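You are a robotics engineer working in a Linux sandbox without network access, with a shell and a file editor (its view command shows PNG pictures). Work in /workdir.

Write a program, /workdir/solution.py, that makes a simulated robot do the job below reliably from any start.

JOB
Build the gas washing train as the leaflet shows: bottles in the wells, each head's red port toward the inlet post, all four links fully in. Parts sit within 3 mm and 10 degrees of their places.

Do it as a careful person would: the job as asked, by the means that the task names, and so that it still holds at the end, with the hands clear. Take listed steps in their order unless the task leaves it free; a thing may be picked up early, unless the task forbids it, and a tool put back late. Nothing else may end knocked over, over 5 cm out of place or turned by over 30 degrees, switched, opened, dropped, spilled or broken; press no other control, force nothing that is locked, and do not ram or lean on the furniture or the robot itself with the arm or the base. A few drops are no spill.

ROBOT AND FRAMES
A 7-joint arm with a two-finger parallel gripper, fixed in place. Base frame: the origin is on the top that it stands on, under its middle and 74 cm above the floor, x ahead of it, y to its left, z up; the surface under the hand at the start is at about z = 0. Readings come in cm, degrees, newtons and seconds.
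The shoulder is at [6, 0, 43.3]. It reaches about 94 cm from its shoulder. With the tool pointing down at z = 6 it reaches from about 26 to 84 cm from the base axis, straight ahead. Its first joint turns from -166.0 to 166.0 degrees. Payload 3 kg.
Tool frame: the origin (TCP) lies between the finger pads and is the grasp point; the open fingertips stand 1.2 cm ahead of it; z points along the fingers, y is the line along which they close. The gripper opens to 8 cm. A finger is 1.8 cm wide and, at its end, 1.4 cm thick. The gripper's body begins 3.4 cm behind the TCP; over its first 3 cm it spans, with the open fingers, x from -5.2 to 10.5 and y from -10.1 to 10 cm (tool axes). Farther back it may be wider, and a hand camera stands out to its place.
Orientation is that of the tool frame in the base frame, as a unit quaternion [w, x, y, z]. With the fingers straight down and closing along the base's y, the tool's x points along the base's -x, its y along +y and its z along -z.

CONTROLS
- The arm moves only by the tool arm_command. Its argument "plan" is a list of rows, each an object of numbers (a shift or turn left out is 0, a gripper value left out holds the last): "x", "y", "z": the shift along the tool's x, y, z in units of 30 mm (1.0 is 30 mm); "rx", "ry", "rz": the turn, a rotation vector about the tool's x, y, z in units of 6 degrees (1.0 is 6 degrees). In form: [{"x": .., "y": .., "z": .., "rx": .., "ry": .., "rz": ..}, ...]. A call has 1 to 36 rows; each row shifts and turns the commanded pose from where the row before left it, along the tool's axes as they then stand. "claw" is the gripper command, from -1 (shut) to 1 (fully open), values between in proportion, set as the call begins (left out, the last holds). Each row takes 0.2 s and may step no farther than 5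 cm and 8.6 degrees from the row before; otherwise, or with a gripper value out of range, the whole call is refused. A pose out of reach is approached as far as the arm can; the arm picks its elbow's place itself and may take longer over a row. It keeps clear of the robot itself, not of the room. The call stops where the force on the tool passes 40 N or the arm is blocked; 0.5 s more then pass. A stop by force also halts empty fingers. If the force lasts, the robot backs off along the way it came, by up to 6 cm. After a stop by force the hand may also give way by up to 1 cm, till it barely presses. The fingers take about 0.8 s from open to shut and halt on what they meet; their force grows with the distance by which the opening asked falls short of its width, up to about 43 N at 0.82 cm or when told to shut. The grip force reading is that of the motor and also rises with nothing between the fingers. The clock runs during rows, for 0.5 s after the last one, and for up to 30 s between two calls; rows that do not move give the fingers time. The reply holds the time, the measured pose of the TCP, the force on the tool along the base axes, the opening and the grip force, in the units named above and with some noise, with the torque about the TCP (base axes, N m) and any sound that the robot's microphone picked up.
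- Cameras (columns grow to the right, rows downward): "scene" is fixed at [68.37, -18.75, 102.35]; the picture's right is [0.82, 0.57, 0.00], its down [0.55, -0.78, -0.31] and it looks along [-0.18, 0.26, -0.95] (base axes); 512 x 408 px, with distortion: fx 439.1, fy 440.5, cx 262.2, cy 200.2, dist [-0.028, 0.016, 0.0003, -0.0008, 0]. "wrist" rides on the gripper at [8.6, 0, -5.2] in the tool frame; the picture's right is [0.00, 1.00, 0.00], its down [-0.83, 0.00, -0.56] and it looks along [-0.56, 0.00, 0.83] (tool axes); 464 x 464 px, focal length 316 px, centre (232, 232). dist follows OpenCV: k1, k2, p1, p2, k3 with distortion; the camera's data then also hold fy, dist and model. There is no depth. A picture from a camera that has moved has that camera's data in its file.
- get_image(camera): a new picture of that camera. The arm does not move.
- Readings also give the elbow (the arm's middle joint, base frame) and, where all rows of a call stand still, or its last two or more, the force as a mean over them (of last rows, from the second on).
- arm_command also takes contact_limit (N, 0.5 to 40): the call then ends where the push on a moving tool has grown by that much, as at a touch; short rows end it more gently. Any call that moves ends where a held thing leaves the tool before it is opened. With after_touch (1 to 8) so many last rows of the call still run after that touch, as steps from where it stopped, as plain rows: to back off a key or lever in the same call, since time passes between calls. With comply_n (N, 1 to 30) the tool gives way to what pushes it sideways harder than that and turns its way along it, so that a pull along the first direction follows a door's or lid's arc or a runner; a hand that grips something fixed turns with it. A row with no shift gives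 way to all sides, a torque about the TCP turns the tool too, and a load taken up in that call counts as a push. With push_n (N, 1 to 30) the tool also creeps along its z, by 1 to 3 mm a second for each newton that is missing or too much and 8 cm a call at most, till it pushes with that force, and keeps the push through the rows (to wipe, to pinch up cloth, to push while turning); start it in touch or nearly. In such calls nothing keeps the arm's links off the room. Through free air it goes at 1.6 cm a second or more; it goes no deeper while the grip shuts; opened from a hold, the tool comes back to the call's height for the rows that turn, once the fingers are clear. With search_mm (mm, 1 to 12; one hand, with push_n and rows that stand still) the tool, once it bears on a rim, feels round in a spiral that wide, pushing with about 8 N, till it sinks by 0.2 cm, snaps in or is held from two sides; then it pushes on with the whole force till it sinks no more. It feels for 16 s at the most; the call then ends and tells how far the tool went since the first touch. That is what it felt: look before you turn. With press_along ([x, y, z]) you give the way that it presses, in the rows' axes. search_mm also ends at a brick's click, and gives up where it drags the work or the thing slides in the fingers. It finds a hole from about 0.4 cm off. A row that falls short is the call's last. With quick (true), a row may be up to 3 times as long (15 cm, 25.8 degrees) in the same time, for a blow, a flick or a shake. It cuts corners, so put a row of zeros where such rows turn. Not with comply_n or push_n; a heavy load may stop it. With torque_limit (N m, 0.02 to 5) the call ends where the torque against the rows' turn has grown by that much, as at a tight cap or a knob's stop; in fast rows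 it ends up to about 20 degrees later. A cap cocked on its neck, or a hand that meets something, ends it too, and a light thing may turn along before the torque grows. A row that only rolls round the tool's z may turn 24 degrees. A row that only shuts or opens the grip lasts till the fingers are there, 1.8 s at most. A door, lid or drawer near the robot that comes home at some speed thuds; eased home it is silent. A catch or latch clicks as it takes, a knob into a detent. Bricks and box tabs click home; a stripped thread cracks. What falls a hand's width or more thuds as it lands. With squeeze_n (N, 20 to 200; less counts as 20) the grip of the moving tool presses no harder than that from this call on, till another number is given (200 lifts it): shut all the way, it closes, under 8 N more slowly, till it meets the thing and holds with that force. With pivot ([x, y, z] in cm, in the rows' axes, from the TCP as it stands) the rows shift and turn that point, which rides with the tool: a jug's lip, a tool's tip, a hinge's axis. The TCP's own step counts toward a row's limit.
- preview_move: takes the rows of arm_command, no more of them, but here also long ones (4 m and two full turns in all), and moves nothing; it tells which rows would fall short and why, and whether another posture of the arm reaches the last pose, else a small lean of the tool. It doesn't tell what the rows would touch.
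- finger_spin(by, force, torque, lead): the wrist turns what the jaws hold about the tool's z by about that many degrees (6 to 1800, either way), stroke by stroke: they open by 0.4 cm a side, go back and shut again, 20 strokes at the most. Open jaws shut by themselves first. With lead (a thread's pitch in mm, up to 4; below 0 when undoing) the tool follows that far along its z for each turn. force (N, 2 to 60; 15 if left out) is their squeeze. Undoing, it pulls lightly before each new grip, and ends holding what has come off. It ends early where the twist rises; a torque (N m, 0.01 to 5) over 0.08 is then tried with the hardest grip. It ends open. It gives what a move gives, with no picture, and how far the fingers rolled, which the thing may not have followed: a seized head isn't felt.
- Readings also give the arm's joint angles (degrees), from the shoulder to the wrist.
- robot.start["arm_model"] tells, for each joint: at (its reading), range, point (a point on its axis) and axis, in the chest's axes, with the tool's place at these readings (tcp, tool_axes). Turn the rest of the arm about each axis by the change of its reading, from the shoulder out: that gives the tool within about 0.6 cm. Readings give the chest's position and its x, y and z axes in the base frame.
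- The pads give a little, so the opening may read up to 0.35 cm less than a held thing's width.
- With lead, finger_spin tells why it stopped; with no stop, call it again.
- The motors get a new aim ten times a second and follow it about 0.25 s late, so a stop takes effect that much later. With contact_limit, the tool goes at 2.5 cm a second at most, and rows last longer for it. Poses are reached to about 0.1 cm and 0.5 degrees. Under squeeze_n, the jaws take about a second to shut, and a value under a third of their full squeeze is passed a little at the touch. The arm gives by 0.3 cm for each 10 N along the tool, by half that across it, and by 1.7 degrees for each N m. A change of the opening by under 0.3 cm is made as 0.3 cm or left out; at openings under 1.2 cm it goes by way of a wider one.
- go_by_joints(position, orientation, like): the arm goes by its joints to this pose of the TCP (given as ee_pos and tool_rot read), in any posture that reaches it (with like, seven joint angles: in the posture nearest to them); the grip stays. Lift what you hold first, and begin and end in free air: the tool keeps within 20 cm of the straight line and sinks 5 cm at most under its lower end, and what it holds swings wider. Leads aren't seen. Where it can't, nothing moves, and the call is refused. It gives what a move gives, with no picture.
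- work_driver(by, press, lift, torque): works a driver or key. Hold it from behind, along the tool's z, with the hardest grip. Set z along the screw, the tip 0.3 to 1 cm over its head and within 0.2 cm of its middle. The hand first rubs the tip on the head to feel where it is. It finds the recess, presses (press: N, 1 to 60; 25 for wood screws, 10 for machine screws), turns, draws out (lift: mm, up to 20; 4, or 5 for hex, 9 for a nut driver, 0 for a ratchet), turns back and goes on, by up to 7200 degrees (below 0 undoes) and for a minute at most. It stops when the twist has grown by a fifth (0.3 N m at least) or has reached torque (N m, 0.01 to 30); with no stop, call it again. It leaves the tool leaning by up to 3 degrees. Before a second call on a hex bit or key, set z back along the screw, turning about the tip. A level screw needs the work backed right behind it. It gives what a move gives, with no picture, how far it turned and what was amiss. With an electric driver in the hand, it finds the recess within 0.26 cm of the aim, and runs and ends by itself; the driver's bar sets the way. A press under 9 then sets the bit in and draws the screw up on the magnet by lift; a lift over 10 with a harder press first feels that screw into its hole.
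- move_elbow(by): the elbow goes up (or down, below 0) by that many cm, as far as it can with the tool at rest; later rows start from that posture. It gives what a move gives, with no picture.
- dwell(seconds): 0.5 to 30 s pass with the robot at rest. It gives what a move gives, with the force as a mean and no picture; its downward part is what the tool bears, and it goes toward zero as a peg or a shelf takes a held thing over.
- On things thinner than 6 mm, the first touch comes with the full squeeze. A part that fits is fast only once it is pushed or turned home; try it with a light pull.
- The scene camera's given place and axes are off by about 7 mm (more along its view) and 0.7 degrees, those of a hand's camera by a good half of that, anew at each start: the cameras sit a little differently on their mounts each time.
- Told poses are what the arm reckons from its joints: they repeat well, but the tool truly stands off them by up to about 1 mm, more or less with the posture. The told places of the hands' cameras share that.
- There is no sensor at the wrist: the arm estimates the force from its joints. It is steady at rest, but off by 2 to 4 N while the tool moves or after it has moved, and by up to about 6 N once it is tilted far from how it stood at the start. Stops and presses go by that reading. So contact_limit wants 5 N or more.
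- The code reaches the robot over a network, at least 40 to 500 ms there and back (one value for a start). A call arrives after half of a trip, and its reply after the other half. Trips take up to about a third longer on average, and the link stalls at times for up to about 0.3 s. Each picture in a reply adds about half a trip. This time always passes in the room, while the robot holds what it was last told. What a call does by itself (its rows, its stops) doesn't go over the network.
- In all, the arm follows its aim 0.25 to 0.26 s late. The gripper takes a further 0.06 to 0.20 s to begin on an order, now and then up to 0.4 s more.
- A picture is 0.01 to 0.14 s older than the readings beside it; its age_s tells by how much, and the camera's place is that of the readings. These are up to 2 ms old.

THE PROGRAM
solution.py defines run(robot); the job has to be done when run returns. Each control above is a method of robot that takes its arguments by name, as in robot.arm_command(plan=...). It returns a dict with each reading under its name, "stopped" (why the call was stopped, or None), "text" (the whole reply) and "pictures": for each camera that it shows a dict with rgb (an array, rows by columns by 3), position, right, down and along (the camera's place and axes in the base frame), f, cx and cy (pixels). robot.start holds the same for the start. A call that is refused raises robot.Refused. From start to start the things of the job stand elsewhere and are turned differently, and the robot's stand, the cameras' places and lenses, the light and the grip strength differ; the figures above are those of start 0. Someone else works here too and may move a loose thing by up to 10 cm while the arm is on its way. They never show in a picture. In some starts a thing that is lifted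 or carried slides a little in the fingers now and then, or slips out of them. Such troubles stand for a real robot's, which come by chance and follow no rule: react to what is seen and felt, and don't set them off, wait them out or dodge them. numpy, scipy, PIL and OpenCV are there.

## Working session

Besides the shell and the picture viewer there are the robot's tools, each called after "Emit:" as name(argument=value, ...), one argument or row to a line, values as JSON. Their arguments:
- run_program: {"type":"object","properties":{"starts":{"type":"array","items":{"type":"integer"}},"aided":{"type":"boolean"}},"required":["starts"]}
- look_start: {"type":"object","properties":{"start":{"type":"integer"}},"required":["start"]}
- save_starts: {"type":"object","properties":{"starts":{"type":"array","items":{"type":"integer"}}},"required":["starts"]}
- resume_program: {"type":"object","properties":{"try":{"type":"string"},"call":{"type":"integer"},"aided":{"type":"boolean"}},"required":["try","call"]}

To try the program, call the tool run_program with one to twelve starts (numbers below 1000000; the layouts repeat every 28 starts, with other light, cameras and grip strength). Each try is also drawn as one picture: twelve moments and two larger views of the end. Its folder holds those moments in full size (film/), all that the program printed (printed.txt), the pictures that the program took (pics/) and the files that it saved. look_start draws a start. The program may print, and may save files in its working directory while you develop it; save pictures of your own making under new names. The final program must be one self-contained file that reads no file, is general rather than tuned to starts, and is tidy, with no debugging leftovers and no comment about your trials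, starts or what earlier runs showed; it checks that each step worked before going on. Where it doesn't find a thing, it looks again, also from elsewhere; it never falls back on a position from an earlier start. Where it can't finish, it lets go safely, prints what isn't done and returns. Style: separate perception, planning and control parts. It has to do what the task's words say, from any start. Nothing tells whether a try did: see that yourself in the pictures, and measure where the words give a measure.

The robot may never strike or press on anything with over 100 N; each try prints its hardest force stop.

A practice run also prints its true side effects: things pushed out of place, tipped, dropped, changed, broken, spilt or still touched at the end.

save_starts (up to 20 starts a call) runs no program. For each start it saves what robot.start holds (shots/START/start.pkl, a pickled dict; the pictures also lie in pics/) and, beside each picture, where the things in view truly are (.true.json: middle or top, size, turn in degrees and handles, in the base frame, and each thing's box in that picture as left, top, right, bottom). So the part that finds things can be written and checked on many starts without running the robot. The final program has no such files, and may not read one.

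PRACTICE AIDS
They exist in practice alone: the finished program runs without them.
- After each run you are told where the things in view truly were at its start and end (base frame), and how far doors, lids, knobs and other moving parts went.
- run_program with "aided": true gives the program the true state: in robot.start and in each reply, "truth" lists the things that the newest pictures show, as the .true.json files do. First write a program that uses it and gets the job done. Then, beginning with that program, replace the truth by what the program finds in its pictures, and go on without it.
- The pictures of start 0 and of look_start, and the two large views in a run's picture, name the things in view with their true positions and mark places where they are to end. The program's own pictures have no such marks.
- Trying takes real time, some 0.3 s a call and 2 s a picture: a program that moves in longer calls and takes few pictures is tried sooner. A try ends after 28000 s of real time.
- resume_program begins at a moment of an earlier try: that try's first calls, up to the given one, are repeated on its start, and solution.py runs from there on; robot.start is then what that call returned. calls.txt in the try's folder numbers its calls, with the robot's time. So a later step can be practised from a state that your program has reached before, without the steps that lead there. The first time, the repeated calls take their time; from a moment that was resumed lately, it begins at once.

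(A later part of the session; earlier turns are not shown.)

```bash
cd /workdir; wc -l src/*.py; cat src/c6_tow.py; cat t6.py
```

```text
   146 src/a1_model.py
   172 src/a2_solids.py
   184 src/b1_view.py
   157 src/b2_fit.py
   406 src/b3_parts.py
   124 src/c1_kin.py
    59 src/c2_world.py
    94 src/c3_path.py
   265 src/c4_grasp.py
   228 src/c5_plan.py
    95 src/c6_tow.py
   104 src/d1_arm.py
   209 src/d2_look.py
   255 src/d3_work.py
  2498 total


@dataclass
class Tow:
    """The dip tube of the held head goes down between a lying link's legs at `start` and draws it to `end`."""
    link: Part
    start: Visit
    end: Visit


class TowPlanner:
    """Plans how a link that lies out of the fingers' reach is drawn to open ground."""

    HOVER = 0.25  # of the tube's tip over the floor

    def __init__(self, planner, link, solids):
        self.planner, self.kinematics, self.link, self.solids = planner, planner.kinematics, link, solids
        self.floors, self.others = [s for s in solids if s.floor], [s for s in solids if not s.floor]

    def skims(self, point, radius):
        """Whether the floor is level just under a point, as far as the radius round it."""
        gaps = np.min([solid.distance(point + circle(radius, 8)) for solid in self.floors], axis=0)
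        return np.abs(gaps - self.HOVER).max() < 0.02

    def hook(self):
        """The point between the legs for the tube's tip, or None."""
        table = self.planner.scene.kit[2, 3]
        height = table + self.HOVER + BOARD_TOP * (self.link.mark[2] - table > BOARD_TOP + 0.45)
        spots = carry(self.link.pose, [(x, 0, z) for x in (0, -0.8, 0.8) for z in (1.7, 1.0)]) * [1, 1, 0] + height * UP
        return next((spot for spot in spots if self.skims(spot, 0.3)), None)

    def frames_at(self, point, tilts, yaws):
        """Frames at a point whose z axes lean toward the robot."""
        bearing = heading(point - self.kinematics.shoulder)
        return [pose(point) @ turn("z", bearing) @ turn("y", -tilt) @ turn("z", yaw) for tilt in tilts for yaw in yaws]

    def ground_cost(self, point):
        """What it costs the open hand to get down to a point on the floor."""
        tools = np.array(self.frames_at(point + 1.7 * UP, (0, 8, 16, 24, 32), (0, 180))) @ FINGERS_DOWN
        costs = crowding(self.solids, tools, *np.outer([4.4, 6.5, 0], np.ones(len(tools))))
        return (costs + penalty(np.maximum(0.6 - self.kinematics.spare_reach(tools), 0))).min()

    def ways(self, hook):
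        """Level ways that keep the link on the hook and end on open ground, the best first."""
        kit, found = inverse(self.planner.scene.kit), []
        for aside in range(-84, 85, 6):
            ahead, before = turn("z", heading(self.link.pose[:3, 2]) + aside)[:3, 0], BLOCKED
            for length in range(2, 30, 2):
                point = hook + length * ahead
                on_table = (np.abs(carry(kit, point)[:2] - BOARD_MIDDLE) < np.add(BOARD_HALF, (8, 5))).all()
                if not (on_table and self.skims(point, min(0.3 + length / 12, 1.2))
                        and min(solid.distance(point + UP) for solid in self.others) > 2.2):
                    break
                cost = self.ground_cost(point)
                found.append((max(cost, before) + length / 40 + (aside / 90) ** 2, length * ahead))
                before = cost
        return [way for cost, way in sorted(found, key=lambda option: option[0]) if cost < BLOCKED]

    def drawn(self, start, way):
        """The visit at the end of a way, if the arm can follow it from the visit `start`; else None."""
        joints = start.joints[None]
        for share in np.linspace(0, 1, 6):
            joints, reached = self.kinematics.follow(moved(start.tool, share * way)[None], joints)
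            if not reached[0] or self.planner.router.arm_clearance(self.solids, joints)[0] < 0.5:
                return None
        end = replace(start, frame=moved(start.frame, way))
        return next((replace(end, joints=top) for top, _ in self.planner.way_out("head", end, joints, self.solids)), None)

    def plan(self, grasp, joints):
        """The tow with a head that is held by the grasp, or None."""
        hook, balls = self.hook(), loaded_hand("head", grasp)
        if hook is None:
            return None
        frames = self.frames_at(hook, (0, 6, 12, 18, 24), range(0, 360, 20)) @ shift(PORT_OFFSET, 0, HEAD_LENGTH)
        visits = rated([Visit(grasp, frame, 0.0) for frame in frames], self.solids)
        for way in self.ways(hook)[:12]:
            steps = [share * way + rise * UP for share in np.linspace(0, 1, 15) for rise in (0, 4 * (share in (0, 1)))]
            clear = [visit for visit in visits
                     if self.kinematics.spare_reach(np.array([visit.tool, moved(visit.tool, way)])).min() > 0.5
                     and tool_clearance(self.others, [moved(visit.tool, step) for step in steps], balls).min() > 0.4]
            for start in self.planner.reachable("head", clear, self.solids, joints, 24):
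                end = self.drawn(start, way)
                if end is not None and self.planner.router.has_route(self.solids, joints, start.joints, balls):
                    return Tow(self.link, start, end)
        return None


def needed_tow(planner, head, grasp, joints):
    """A tow that the held head can do for a link that couldn't be taken otherwise, or None."""
    for link in planner.scene.of_kind("link", seated=False):
        if abs(link.pose[2, 1]) > 0.6 and planner.later_effort(link) > 11:
            tow = TowPlanner(planner, link, planner.scene.solids(without=[head, link])).plan(grasp, joints)
            if tow is not None:
                return tow
    return None
from truth import *
import sys,time,os
TW=float(os.environ.get("TW",0))
def desc(sc,p):
    q=inverse(sc.kit)@p
    return f"({q[0,3]:.1f},{q[1,3]:.1f},{q[2,3]:.1f})"
def lean(T): return angle_between(T[:3,2],-UP)
def sim(s,sc,verbose=True):
    sc.suspects=[]; K=Kinematics(start(s)); R=Router(K); P=Planner(R,sc); q=np.array(start(s)['joint angles'],float)
    n=0; t00=time.time()
    while any(sc.open_seats(k) for k in STAGES) and n<30:
        t0=time.time(); m=P.next_move(q)
        if m is None: pickle.dump((sc,q),open(f'scenes/stuck{s}.pkl','wb')); print(s,'STUCK',[(p.kind,desc(sc,p.pose),round(p.tilt)) for p in sc.parts if not p.seated],flush=True); return False
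        g=m.pick.grasp; sol=sc.solids(without=[m.part]); hb=hand_balls(g.opening)
        r1=next(R.routes(sc.solids(),q,m.pick.joints,hb),None); r2=next(R.routes(sol,m.pick.joints,m.place.joints,hb+load_balls(m.part.kind,inverse(g.hold))),None)
        if (verbose and (not m.seats or not m.part.upright or m.cost>5.5)) or r1 is None or r2 is None:
            print(s,n,m.part.kind,desc(sc,m.part.pose),'t%.0f'%m.part.tilt,'->','SEAT' if m.seats else desc(sc,m.place.frame),'' if g.exact else 'PINCH o%.1f s%.2f a%.0f'%(g.opening,g.slant,pose_gap(m.pick.frame,m.part.pose)[1]),'w%.1f'%g.width,
              'lean %.0f/%.0f'%(lean(m.pick.tool),lean(m.place.tool)),'c %.1f %.1f'%(m.pick.cost,m.place.cost),'r',r1 and len(r1),r2 and len(r2),'%.0fs'%(time.time()-t0),flush=True)
        if m.seats and m.part.kind=='head':
            t0=time.time(); tow=needed_tow(P,m.part,g,m.pick.joints)
            if tow:
                tip=shift(-PORT_OFFSET,0,-HEAD_LENGTH); way=tow.end.frame[:3,3]-tow.start.frame[:3,3]; L=tow.link
                print(s,n,'TOW',desc(sc,tow.start.frame@tip),desc(sc,tow.end.frame@tip),'tilt %.0f cost %.1f'%(lean(tow.start.tool),tow.start.cost),tow.start.joints.round(),'%.0fs'%(time.time()-t0),flush=True)
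                e=(tow.end.frame@tip)[:3,3]; L.pose=pose(e-0.25*UP)@turn('z',heading(way)-90+TW)@rest_poses('link',False)[1]; L.moves+=1; L.level=True
        p=m.part; p.pose=m.place.frame; p.moves+=1; p.seated=m.seats; p.level=True; q=m.place.joints; n+=1
        if p.kind=='bottle' and not p.upright: p.pose=frame_along(p.pose[:3,3],p.pose[:3,2])
    print(s,'done',n,'moves %.0fs'%(time.time()-t00),flush=True); return True
if __name__=='__main__':
    for s in map(int,sys.argv[1:]): sim(s,pickle.load(open(f'scenes/{s}.pkl','rb')))
```

```bash
cd /workdir; cat src/c5_plan.py
```

```text
@dataclass
class Move:
    part: Part
    pick: Visit
    place: Visit
    seats: bool

    @property
    def cost(self):
        return self.pick.cost + self.place.cost


class Planner:
    """Decides which part goes where next, and how it is held."""

    def __init__(self, router, scene):
        self.router, self.kinematics, self.scene = router, router.kinematics, scene
        self.random, self.later_efforts = np.random.default_rng(0), {}

    def way_out(self, kind, visit, postures, solids):
        """For the postures that can leave a visit upward: the posture at the top, and the strain on the way."""
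        grasp, tool = visit.grasp, visit.tool
        balls = loaded_hand(kind, grasp)
        low = lifted(tool, STRAIGHT[kind], grasp.slant)
        column = np.array([lifted(tool, rise, grasp.slant) for rise in np.arange(STRAIGHT[kind] + 2, 22)])
        for drift in (0, 8) if np.linalg.norm(tool[:2, 3]) < 50 else (0, -7):
            tops = moved(column, drift * outward(tool))
            clear = tool_clearance(over_loose_parts(solids), tops, balls) > 1.3
            stations = [low, (low + tops[clear.argmax()]) / 2, tops[clear.argmax()]]
            if not clear.any() or (drift and tool_clearance(solids, stations, balls).min() < 0.6):
                continue
            path = [np.array(postures)]
            good = self.router.arm_clearance(solids, path[0]) > 0.5
            for station in stations:
                joints, reached = self.kinematics.follow(np.tile(station, (len(good), 1, 1)), path[-1])
                good &= reached & (np.abs(joints - path[-1]).max(1) < 25)
                good &= self.router.arm_clearance(solids, joints) > 0.5
                path.append(joints)
            if good.any():
                return list(zip(path[-1][good], self.kinematics.strain(np.array(path)).max(0)[good] + abs(drift) / 20))
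        return []

    def reachable(self, kind, visits, solids, joints, most=96):
        """Those of the rated visits that the arm can make, with their postures; the best first among each dozen."""
        spare = self.kinematics.spare_reach(np.array([visit.tool for visit in visits]).reshape(-1, 4, 4))
        visits = list(itertools.compress(visits, spare > 0.1))[:most]
        for first in range(0, len(visits), 12):
            batch = visits[first:first + 12]
            found = [replace(visit, joints=top, cost=visit.cost + strain + np.abs(top - joints).max() / 300)
                     for visit, postures in zip(batch, self.kinematics.postures([visit.tool for visit in batch]))
                     if postures for top, strain in self.way_out(kind, visit, postures, solids)]
            yield from sorted(found, key=lambda visit: visit.cost)

    def picks(self, part, solids, proper):
        """The rated ways to take a part: the proper ones, or else any pinches."""
        if proper:
            return rated(proper_picks(part), solids)
        return pinches(self.kinematics, part, solids + [under_rack(self.scene.kit)], self.random)

    def pick_cost(self, part, solids, proper):
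        visits = self.reachable(part.kind, self.picks(part, solids, proper), solids, self.kinematics.zero, 36)
        return next((visit.cost for visit in visits), BLOCKED)

    def place(self, part, pick, goals, joints):
        """The best visit that takes a part, held as after the visit `pick`, to one of the goals (frame, cost), or None."""
        solids, grasp = self.scene.solids(without=[part]), pick.grasp
        if not grasp.exact:
            tilted = tilted_rest(part.kind, pick)
            goals = [(rolled, cost) for frame, cost in goals for rolled in rolled_level(part.kind, frame, grasp.hold)] + [
                (shift(*centre_of(part.kind, frame)[:2], BOARD_TOP) @ turn("z", heading(frame[:3, 2])) @ tilted, cost + 2.5)
                for frame, cost in goals if not part.upright]
        visits = self.reachable(part.kind, rated([Visit(grasp, *goal) for goal in goals], solids), solids, joints)
        balls = loaded_hand(part.kind, grasp)
        return next((v for v in itertools.islice(visits, 4) if self.router.has_route(solids, joints, v.joints, balls)), None)

    def transfer(self, part, goals, joints, proper=True, seats=False):
        """The cheapest move of a part to one of the goals, or None."""
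        solids, best, tried = self.scene.solids(without=[part]), None, []
        for pick in self.reachable(part.kind, self.picks(part, solids, proper), solids, joints, 180) if goals else ():
            if len(tried) > 20 or best and (len(tried) > 7 or pick.cost + 1 > best.cost - min(c for _, c in goals)):
                break
            if pick.grasp in tried or not self.router.has_route(solids, joints, pick.joints, hand_balls(pick.grasp.opening)):
                continue
            tried.append(pick.grasp)
            place = self.place(part, pick, goals, pick.joints)
            if place is not None and (best is None or pick.cost + place.cost < best.cost):
                best = Move(part, pick, place, seats)
        return best

    def seating(self, part, joints):
        """The move of a part into the train, or None."""
        if part.kind == "link" and not part.upright:
            return None
        loose, body = self.scene.loose_solids(without=[part]), load_balls(part.kind, np.eye(4))
        seats = [self.scene.seat(part.kind, index) for index in self.scene.open_seats(part.kind)]
        seats = [s for s in seats if tool_clearance(loose, [lifted(s, rise) for rise in (0, 2, 4)], body).min() > 0.2]
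        seats = seats if part.kind == "bottle" else seats[-1:]
        return self.transfer(part, [(goal, 0.0) for s in seats for goal in alike(part.kind, s)], joints, seats=True)

    def spare_places(self, part, upright):
        """The poses on the board or in the rack where a part may wait, with their costs."""
        scene, kind = self.scene, part.kind
        if kind == "head" and upright:
            others = [head.mark for head in scene.of_kind("head") if head is not part]
            return [(site @ turn("z", yaw), 0.0) for site in scene.head_sites()[:4] for yaw in range(0, 360, 30)
                    if all(np.linalg.norm(site[:3, 3] - other) > 2 for other in others)]
        xs, ys = (-27.5, -24.5, -21.5, -18, -12, -6, 0, 6, 12, 17), (-14.5, -11, -7.5, -3, 2, 6, 9)
        spots = frames_around(scene.kit @ shift(z=BOARD_TOP), xs, ys, range(0, 360, 30))
        frames = np.concatenate([spots @ rest for rest in rest_poses(kind, upright)])
        body = load_balls(kind, np.eye(4))
        outline = carry(inverse(scene.kit), body[0][0] @ frames[:, :3, :3].transpose(0, 2, 1) + frames[:, None, :3, 3])
        on_board = (np.abs(outline[..., :2] - BOARD_MIDDLE) < np.subtract(BOARD_HALF, 0.6)).all((1, 2))
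        room = tool_clearance([s for s in scene.fixtures() if not s.floor], frames, body, 4.0)
        apart = tool_clearance(scene.loose_solids(without=[part]), frames, body, 8.0)
        costs = (4 - room) / 4 + (8 - apart) / 4 + np.linalg.norm(frames[:, :3, 3] - part.mark, axis=1) / 60
        free = on_board & (room > 1.2) & (apart > 3)
        return list(zip(frames[free], costs[free]))

    def later_solids(self, part):
        """What will be in the way when it is a part's turn."""
        if part.kind != "link":
            return self.scene.solids(without=[part])
        others = self.scene.of_kind("bottle") + self.scene.of_kind("head") + [part]
        return self.scene.solids(without=others) + self.scene.finished_train()

    def waiting_places(self, part, upright):
        """The spare places from which a part can be taken properly when it is its turn, with that cost added."""
        places = self.spare_places(part, upright)
        if part.kind == "head" or not places:
            return places
        grasps, solids = [g for g, cost in proper_grasps(part.kind, upright) if cost < 0.5], self.later_solids(part)
        holds = [turn("z", yaw) @ grasp.hold for grasp in grasps for yaw in (0, 180)]
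        tools = (np.array([frame for frame, _ in places])[:, None] @ holds).reshape(-1, 4, 4)
        costs = crowding(solids, tools, *np.outer([grasps[0].width, grasps[0].opening, 0], np.ones(len(tools))))
        best = costs.reshape(len(places), -1).argsort(1)[:, :2] + len(holds) * np.arange(len(places))[:, None]
        best, onward = best[costs[best] < BLOCKED], np.full(len(places), BLOCKED)
        np.minimum.at(onward, best // len(holds), costs[best] + self.lifting_strain(tools[best], solids))
        return [(frame, cost + more) for (frame, cost), more in zip(places, onward)
                if more < 4 and np.linalg.norm(centre_of(part.kind, frame) - centre_of(part.kind, part.pose)) > 2]

    def lifting_strain(self, tools, solids):
        """For each tool pose, roughly the strain of the arm on a straight way up from there."""
        found = [(index, q) for index, postures in enumerate(self.kinematics.postures(tools, thorough=False))
                 for q in postures]
        result, strain = np.full(len(tools), BLOCKED), np.zeros(len(found))
        if found:
            owners, joints = map(np.array, zip(*found))
            for rise in (0, 6, 12, 18):
                joints, reached = self.kinematics.follow(lifted(tools[owners], rise), joints, 12)
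                good = reached & (self.router.arm_clearance(solids, joints) > 1.5)
                strain = np.maximum(strain, np.where(good, self.kinematics.strain(joints), BLOCKED))
            np.minimum.at(result, owners, strain)
        return result

    def refuge(self, part, pick, joints):
        """The visit to a place where a part that is held can be put for now, or None."""
        for upright in (True, False) if pick.grasp.exact else (part.upright,):
            visit = self.place(part, pick, self.spare_places(part, upright), joints)
            if visit is not None:
                return visit
        return None

    def escape(self, tool, joints, balls, held):
        """Tool poses that lead up from a pose until the hand is above all loose parts."""
        others, path = [solid for solid in self.scene.solids(without=[held]) if not solid.floor], []
        low = over_loose_parts([solid for solid in others if solid.frame[2, 3] < TRAIN_TOP + 5])
        while tool_clearance(low, tool, balls)[0] < 1.3 and tool[2, 3] < 30 and len(path) < 12:
            steps = np.array([lifted(tool, 2.0, slant) for slant in (0, 0.35, 0.8, -0.8)])
            postures, reached = self.kinematics.follow(steps, np.tile(joints, (len(steps), 1)))
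            if not reached.any():
                break
            choice = np.where(reached, tool_clearance(others, steps, balls, 0.3), -np.inf).argmax()
            tool, joints = steps[choice], postures[choice]
            path.append(tool)
        return path

    def effort(self, part, solids):
        """What it costs to get a part out from among the solids."""
        cost = self.pick_cost(part, solids, True)
        return cost if cost < 3.5 else min(cost, 2.5 + self.pick_cost(part, solids, False))

    def later_effort(self, link):
        """The same for a link when it is its turn."""
        if (link, link.moves) not in self.later_efforts:
            self.later_efforts[link, link.moves] = self.effort(link, self.later_solids(link))
        return self.later_efforts[link, link.moves]

    def would_be_shut_in(self, link):
        """Whether a link is better moved now, before the train is in the way."""
        if min(solid.distance(link.mark) for solid in self.scene.finished_train()) > 13:
            return False
        later = self.later_effort(link)
        return later > 3.5 and later > 1.0 + self.effort(link, self.scene.solids(without=[link]))

    def preparations(self, part, joints):
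        """Moves that make a part easier to seat: stood up at a spare place, or put there as it is."""
        if proper_picks(part):
            yield self.transfer(part, self.waiting_places(part, True), joints)
        yield self.transfer(part, self.waiting_places(part, part.upright), joints, proper=False)

    def options(self, joints):
        """The moves to try, the most useful first; None for each that isn't possible."""
        scene = self.scene
        stage = next(kind for kind in STAGES if scene.open_seats(kind))
        loose = sorted((part for part in scene.parts if not part.seated and part.moves < 6),
                       key=lambda p: (p.moves > 2, p.upright == (p.kind == "bottle"),
                                      abs(carry(inverse(scene.kit), p.mark)[1])))
        due = [part for part in loose if part.kind == stage]
        for link in loose:
            if link.kind == "link" != stage and self.would_be_shut_in(link):
                yield from self.preparations(link, joints)
        for part in due:
            yield self.seating(part, joints)
            if stage == "bottle" and not part.upright:
                yield from self.preparations(part, joints)
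        moves = [next(filter(None, self.preparations(part, joints)), None) for part in due
                 if not (part.kind == "head" and part.upright)]
        yield from sorted(filter(None, moves), key=lambda move: move.cost + move.part.moves / 2)
        spots = [part.mark for part in due] + [scene.seat(stage, index)[:3, 3] for index in scene.open_seats(stage)]
        for part in loose:
            if part.kind not in (stage, "head") and np.linalg.norm((spots - part.mark)[:, :2], axis=1).min() < 9:
                yield from self.preparations(part, joints)

    def next_move(self, joints):
        return next((move for move in self.options(joints) if move is not None), None)
```

```bash
cd /workdir; cat src/c4_grasp.py src/c2_world.py
```

```text
STRAIGHT = {"bottle": 4.5, "head": 8.0, "link": 3.5}  # how far a part is lifted or lowered in a straight line
MIDDLE = {"bottle": BOTTLE_HEIGHT / 2, "head": -HEAD_LENGTH / 3, "link": 2.3}  # along a part's z axis
FLOOR = box(np.eye(4), (-50, 50), (-50, 50), (-50, 0), floor=True)
BLOCKED = 50.0  # costs from here on stand for what can't be done


@dataclass(eq=False)
class Grasp:
    """A way to hold a part: the tool's pose in the part's frame, and the gap between the pads, shut and open."""
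    hold: np.ndarray
    width: float
    opening: float
    slant: float = 0.0  # of the way to the part and back
    exact: bool = True  # the part stays as it is while the fingers shut


@dataclass
class Visit:
    """The hand's way to a part at `frame`: from the posture `joints` down in straight lines."""
    grasp: Grasp
    frame: np.ndarray
    cost: float
    joints: np.ndarray = None

    @property
    def tool(self):
        return self.frame @ self.grasp.hold


def pad_reach(lean):
    """How far the pads reach beyond the TCP, along a direction that far off the tool's z axis."""
    return 1.2 * abs(np.cos(np.radians(lean))) + 0.9 * abs(np.sin(np.radians(lean)))


def bottle_holds(upright):
    if upright:
        return 2 * BOTTLE_RADIUS, [(shift(z=z) @ turn("y", lean), cost + abs(lean) / 15)
                                   for z, cost in ((7.2, 0), (7.9, 0.4)) for lean in (0, -15, 15, -30, 30)]
    return 2 * BOTTLE_RADIUS, [(shift(z=z) @ turn("y", lean) @ shift(z=0.3) @ turn("z", flip), cost)
                               for z, cost in ((6.6, 0.4), (7.4, 0.6)) for lean in (38, 42, 46, 50, 58, 64)
                               for flip in (0, 180)]


def head_holds(upright):
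    return 2 * HEAD_RADIUS, [(shift(z=pad_reach(lean) + 0.3 - HEAD_HEIGHT) @ turn("z", yaw) @ turn("y", lean),
                              abs(lean) / 12) for yaw in range(0, 360, 20) for lean in (0, -12, 12, -24, 24)]


def link_holds(upright):
    """By the flat faces of its grip; a lying one across both legs, leaning, so that it can be stood up."""
    if upright:
        return 2 * GRIP_HALF[1], [(shift(z=GRIP_Z) @ turn("y", lean) @ shift(z=rise), abs(lean) / 15 + rise)
                                  for lean in (0, -15, 15, -30, 30) for rise in (0, 1.1)]
    return 2 * (LEG_X + LEG_RADIUS), [
        (shift(0, depth - pad_reach(90 - lean), 3.0) @ turn("x", lean) @ turn("z", flip), cost + (lean > 45))
        for lean in (38, 40, 50, 54, 58, 61) for depth, cost in ((0.5, 0), (0.35, 0.8)) for flip in (-90, 90)]


PROPER_HOLDS = {"bottle": bottle_holds, "head": head_holds, "link": link_holds}


def alike(kind, frame):
    """The poses in which a part looks the same as in this one."""
    step = {"bottle": 15, "link": 180, "head": 360}[kind]
    return [frame @ turn("z", yaw) for yaw in range(0, 360, step)]


def rest_poses(kind, upright):
    """How a part can stand or lie on something level, round the origin."""
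    if upright:
        return [np.eye(4)]
    if kind == "link":
        return [shift(z=GRIP_HALF[1]) @ turn("x", side) @ shift(z=-MIDDLE[kind]) for side in (90, -90)]
    return [shift(z=BOTTLE_RADIUS if kind == "bottle" else HEAD_RADIUS) @ turn("y", -90) @ shift(z=-MIDDLE[kind])]


def centre_of(kind, frame):
    return carry(frame, MIDDLE[kind] * UP)


def rolled_level(kind, frame, hold):
    """A round part's poses in which the fingers close along the frame's y axis; a link can't roll."""
    return [frame] if kind == "link" else [frame @ turn("z", side - heading(hold[:3, 1])) for side in (90, -90)]


def tilted_rest(kind, pick):
    """The pose round the origin in which a part, tilted as it is taken, or else a finger, meets the floor."""
    frame = turn("z", -heading(pick.frame[:3, 2])) @ pose(axes=pick.frame[:3, :3]) @ shift(z=-MIDDLE[kind])
    balls = loaded_hand(kind, pick.grasp) + hand_balls(pick.grasp.width)
    return lifted(frame, 0.05 - tool_clearance([FLOOR], frame @ pick.grasp.hold, balls, 10, -10)[0])


def loaded_hand(kind, grasp):
    return hand_balls(grasp.opening) + load_balls(kind, inverse(grasp.hold))


@functools.lru_cache(maxsize=None)
def proper_grasps(kind, upright):
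    """The grasps, with their costs, that let a part be seated, or stood up if it lies."""
    width, holds = PROPER_HOLDS[kind](upright)
    visits = [Visit(Grasp(hold @ FINGERS_DOWN, width, width + 1.1), np.eye(4), cost) for hold, cost in holds]
    standing = [visit.grasp for visit in (visits if upright else rated(visits, [FLOOR]))]
    return [(visit.grasp, visit.cost) for visit in visits if visit.grasp in standing]


def proper_picks(part):
    if not (part.upright or part.kind == "bottle" or part.kind == "link" and part.level):
        return []
    grasps = proper_grasps(part.kind, part.upright)
    return [Visit(grasp, frame, cost) for frame in alike(part.kind, part.pose) for grasp, cost in grasps]


def crowding(solids, tools, widths, openings, slants, hopeless=-0.01):
    """What it costs to bring the open hand down to each tool pose and to shut it there."""
    floors, others = [s for s in solids if s.floor], [s for s in solids if not s.floor]
    lack = np.maximum(tools[:, 2, 2] + 0.35, 0) + np.maximum(np.abs(tools[:, 2, 1]) - 0.55, 0)
    for gaps in (openings, widths):
        lack += 0.04 - hand_clearance(floors, tools, gaps, np.where(lack > -hopeless, hopeless, 0.04), hopeless)
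    room = np.where(lack > -hopeless, hopeless, 1.2)
    for rise in (0, 0.8, 1.8, 3, 4.5, 6.5, 9):
        live = room > hopeless
        room[live] = hand_clearance(others, lifted(tools[live], rise, slants[live]), openings[live], room[live], hopeless)
    lean = 1.5 * (1 + tools[:, 2, 2]) + 4 * np.abs(tools[:, 2, 1])
    return 2 * (1.2 - np.maximum(room, 0)) ** 2 + lean + penalty(lack + np.maximum(0.12 - room, 0))


def penalty(lack):
    return np.where(lack > 1e-6, BLOCKED * (1 + lack), 0.0)


def rated(visits, solids):
    """Those of the visits that have room, with the crowding added to their costs; the cheapest first."""
    if not visits:
        return []
    columns = zip(*((v.tool, v.grasp.width, v.grasp.opening, v.grasp.slant) for v in visits))
    costs = crowding(solids, *map(np.array, columns)) + [visit.cost for visit in visits]
    return [replace(visits[i], cost=costs[i]) for i in np.argsort(costs, kind="stable") if costs[i] < BLOCKED]


@dataclass
class Handle:
    """A stretch of a part that the pads can pinch: across `axis`, or from any side if it is round."""
    middle: tuple
    half: tuple
    axis: int
    round: bool
    width: float
    askew: float  # by how many degrees the fingers may be off; the part then turns as they shut
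    cost: float = 0.0


HANDLES = {
    "bottle": [Handle((0, 0, BOTTLE_HEIGHT / 2), (0, 0, 4.0), 2, True, 2 * BOTTLE_RADIUS, 25)],
    "head": [Handle((0, 0, -HEAD_HEIGHT / 2), (0, 0, 0.7), 2, True, 2 * HEAD_RADIUS, 12),
             Handle((-PORT_OFFSET, 0, -6.5), (0, 0, 2.2), 2, True, 2 * TUBE_RADIUS, 35, 1.0)],
    "link": [Handle((0, 0, 1.9), (0, 0, 0.9), 0, False, 2 * (LEG_X + LEG_RADIUS), 12),
             Handle((0, 0, GRIP_Z), (0.5, 0, 0.5), 1, False, 2 * GRIP_HALF[1], 35),
             Handle((0, 0, GRIP_Z), (0.5, 0.3, 0), 2, False, 2 * GRIP_HALF[2], 25),
             Handle((-LEG_X, 0, 1.4), (0, 0, 1.0), 2, True, 2 * LEG_RADIUS, 55, 1.0),
             Handle((LEG_X, 0, 1.4), (0, 0, 1.0), 2, True, 2 * LEG_RADIUS, 55, 1.0)]}


class PinchSearch:
    """Seeks any way to pinch a part by a handle, for one that has to be put elsewhere first.

    A pinch is a row of numbers from -1 to 1: the hand's three angles, the spot on the handle, the spot
    on the pads, how far the fingers drag the part as they shut, their opening and the slant of the way.
    """

    def __init__(self, kinematics, part, handle, solids):
        self.kinematics, self.part, self.handle, self.solids = kinematics, part, handle, solids
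        self.rows, self.costs = np.empty((0, 11)), np.empty(0)

    def shape(self, rows):
        """For each row the tool's pose, the part's pose when pinched, the opening, the slant, a cost and a lack."""
        part, handle = self.part, self.handle
        angles = rows[:, :3] * [200, 25, 65] + [0, 0, 180]
        tools = np.tile(np.eye(4), (len(rows), 1, 1))
        tools[:, :3, :3] = Rotation.from_euler("ZXY", angles, degrees=True).as_matrix()
        spots = carry(part.pose, handle.middle + rows[:, 3:6] * handle.half)
        drags, closing, axis = 2.5 * rows[:, 8] ** 3, tools[:, :3, 1], part.pose[:3, handle.axis]
        on_pad = np.c_[0.7 * rows[:, 6], drags, 0.5 + 0.55 * rows[:, 7]]
        tools[:, :3, 3] = spots - np.einsum("nij,nj->ni", tools[:, :3, :3], on_pad)
        along = np.outer(closing @ axis, axis)
        across = unit(closing - along if handle.round else along)
        askew = np.arccos(np.clip((across * closing).sum(1), -1, 1))
        swing = Rotation.from_rotvec(unit(np.cross(across, closing)) * askew[:, None]).as_matrix()
        frames = np.tile(part.pose, (len(rows), 1, 1))
        frames[:, :3, :3] = swing @ part.pose[:3, :3]
        frames[:, :3, 3] = spots - drags[:, None] * closing + np.einsum("nij,nj->ni", swing, part.pose[:3, 3] - spots)
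        openings = np.minimum(handle.width + 2 * np.abs(drags) + 2.5 + 1.5 * rows[:, 9], 7.9)
        slants = 0.35 * np.maximum(rows[:, 10], 0)
        overlap = np.minimum(0.9 - np.abs(on_pad[:, 0]), 1.2 - on_pad[:, 2])
        excess = np.degrees(askew) / handle.askew
        shallow = 2 * np.maximum(0.8 - overlap, 0) + 6 * np.maximum(0.45 - overlap, 0)
        costs = 0.7 + handle.cost + 1.5 * excess ** 2 + np.abs(drags) + 3 * slants + shallow
        return tools, frames, openings, slants, costs, 2 * np.maximum(excess - 1, 0)

    def rate(self, rows):
        tools, frames, openings, slants, costs, lack = self.shape(rows)
        spare = np.minimum(*(self.kinematics.spare_reach(lifted(tools, rise, slants)) for rise in (0, 10)))
        lack += np.maximum(0.3 - spare, 0)
        live = lack < 2
        tools, openings, slants, widths = tools[live], openings[live], slants[live], np.full(live.sum(), self.handle.width)
        own, body = np.full(len(tools), 0.6), part_solids(self.part.kind, self.part.pose)
        for rise in (0, 0.7, 1.5, 2.5, 4, 6):
            own = hand_clearance(body, lifted(tools, rise, slants), openings, own, -1)
        holds = np.linalg.inv(frames[live]) @ tools
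        shut = hand_clearance(part_solids(self.part.kind, np.eye(4)), holds, widths + 0.4, 0.05, -1)
        lack[live] += np.maximum(0.25 - own, 0) + 0.05 - shut
        tight = np.full(len(rows), 10 * BLOCKED)
        tight[live] = crowding(self.solids, tools, widths, openings, slants, -3) + 4 * (0.6 - own)
        lack += np.maximum(tight / BLOCKED - 1, 0)
        costs[live] += self.laying_costs(holds, widths, openings)
        return costs + 0.7 * np.clip(2 - spare, 0, 2) + np.minimum(tight, 5) + penalty(lack)

    def laying_costs(self, holds, widths, openings):
        """How awkward it is to put the part to rest with each hold."""
        kind, costs = self.part.kind, []
        for rest in rest_poses(kind, self.part.upright):
            for poses in zip(*(rolled_level(kind, rest, hold) for hold in holds)):
                cost = crowding([FLOOR], np.array(poses) @ holds, widths, openings, np.zeros(len(holds)), -2)
                costs.append(np.where(cost < BLOCKED, np.minimum(cost / 2, 1.5), 1 + cost / BLOCKED))
        return np.min(costs, axis=0) if costs else 0.0

    def breed(self, random):
        """Improves on the pinches found so far, by varying the best ones less and less."""
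        for spread in (None, 0.4, 0.28, 0.2, 0.14, 0.1, 0.06):
            if spread is None:
                rows = random.uniform(-1, 1, (1500, 11))
            else:
                kin = self.varied(12, 0.15)
                rows = self.rows[kin + kin[:4] + kin[:2]].repeat(16, axis=0)
                steps = random.normal(0, spread, rows.shape) * np.r_[0.2, 1, 0.5, np.ones(8)]
                rows = np.clip(rows + steps * (random.random(rows.shape) < 0.6), -1, 1)
            self.rows, self.costs = np.r_[self.rows, rows], np.r_[self.costs, self.rate(rows)]

    def varied(self, count, apart):
        """The indices of the cheapest rows whose hand angles differ."""
        chosen, angles, costs = [], self.rows[:, :3] * [2, 0.25, 0.65], self.costs.copy()
        for _ in range(count):
            chosen.append(costs.argmin())
            costs[np.linalg.norm(angles - angles[chosen[-1]], axis=1) < apart] = np.inf
        return chosen

    def picks(self):
        chosen = self.varied(16, 0.08)
        return [Visit(Grasp(inverse(frame) @ tool, self.handle.width, opening, slant, exact=False), frame, cost)
                for tool, frame, opening, slant, _, _, cost in zip(*self.shape(self.rows[chosen]), self.costs[chosen])
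                if cost < BLOCKED]


def pinches(kinematics, part, solids, random):
    """Rated pinches for a part. The search goes on for longer where it is tight."""
    searches, best = [PinchSearch(kinematics, part, handle, solids) for handle in HANDLES[part.kind]], np.inf
    for _ in range(6):
        for search in searches:
            if search.costs.min(initial=np.inf) <= best + 1.3 * BLOCKED:
                search.breed(random)
        best = min(search.costs.min() for search in searches)
        if not 4.5 < best < 3 * BLOCKED:
            break
    return sorted((visit for search in searches for visit in search.picks()), key=lambda visit: visit.cost)


def finger_balls(side, opening):
    """Clusters (centres, radius) of balls in the tool frame that cover a finger with a small margin."""
    here, inner = np.eye(4), side * opening / 2
    pad = box(here, span(0, 0.9), (inner, inner + side * 1.4), (-0.6, 1.2))
    knuckle = box(here, span(0, 1.0), (inner + side * 0.9, inner + side * 2.0), (-1.5, -0.9))
    root = box(here, span(0, 1.05), (inner + side * 0.9, inner + side * 2.6), (-3.4, -2.0))
    return [(pad.surface(0.6), 0.05), (np.r_[knuckle.surface(1.1), root.surface(1.1)], 0.15)]


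def body_balls():
    """The same for the gripper's body, its camera and the wrist's flange."""
    here, clusters = np.eye(4), []
    for y in (-6.35, 0, 6.35):
        clusters += [(box(here, span(0, 1.3), span(y, 3.15), (-5.5, -4.1)).surface(1.3), 0.95),
                     (box(here, span(0, 1.5), span(y, 2.75), (-9.5, -7.3)).surface(1.9), 1.5)]
    camera = shift(9.35, 0, -6.45) @ turn("y", -34)
    return clusters + [(box(camera, span(0, 1.3), span(0, 1.3), span(0, 1.15)).surface(1.3), 0.25),
                       (np.linspace((3.5, 0, -8.8), (7.5, 0, -7.2), 4), 0.9),
                       (box(here, (-5.25, -3.0), span(0, 1.5), (-8.0, -4.3)).surface(1.3), 0.25),
                       (box(here, span(0, 1.8), span(0, 8.0), (-12.6, -12.5)).surface(2.0), 2.2),
                       (np.linspace((0, 0, -14), (0, 0, -26), 5), 5.2)]


BODY_BALLS, FINGER_BALLS = body_balls(), {side: finger_balls(side, 0) for side in (-1, 1)}


def hand_balls(opening):
    return finger_balls(-1, opening) + finger_balls(1, opening) + BODY_BALLS


def load_balls(kind, in_hand):
    """A cluster of balls in the tool frame that covers a part held at the pose in_hand."""
    return [(np.concatenate([solid.surface(0.9) for solid in part_solids(kind, in_hand)]), 0.1)]


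def tool_clearance(solids, tools, clusters, enough=3.0, hopeless=-0.3):
    """For each tool pose the least distance of the balls from the solids, exact between `hopeless` and `enough`."""
    tools = np.asarray(tools).reshape(-1, 4, 4)
    spins, places = tools[:, :3, :3].transpose(0, 2, 1), tools[:, None, :3, 3]
    middles = np.array([centres.mean(0) for centres, _ in clusters])
    reaches = np.array([np.linalg.norm(centres - centres.mean(0), axis=1).max() + r for centres, r in clusters])
    middles, result = middles @ spins + places, np.zeros(len(tools)) + enough
    for solid in solids:
        bounds = solid.distance(middles) - reaches
        for index in np.flatnonzero((bounds < result[:, None]).any(0)):
            near = np.flatnonzero((bounds[:, index] < result) & (result > hopeless))
            centres, radius = clusters[index]
            result[near] = np.minimum(result[near], solid.distance(centres @ spins[near] + places[near]).min(1) - radius)
    return result


def hand_clearance(solids, tools, openings, enough, hopeless):
    """The same for the empty hand, with an opening for each pose."""
    for side, balls in FINGER_BALLS.items():
        slid = moved(tools, side * openings[:, None] / 2 * tools[:, :3, 1])
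        enough = tool_clearance(solids, slid, balls, enough, hopeless)
    return tool_clearance(solids, tools, BODY_BALLS, enough, hopeless)
```

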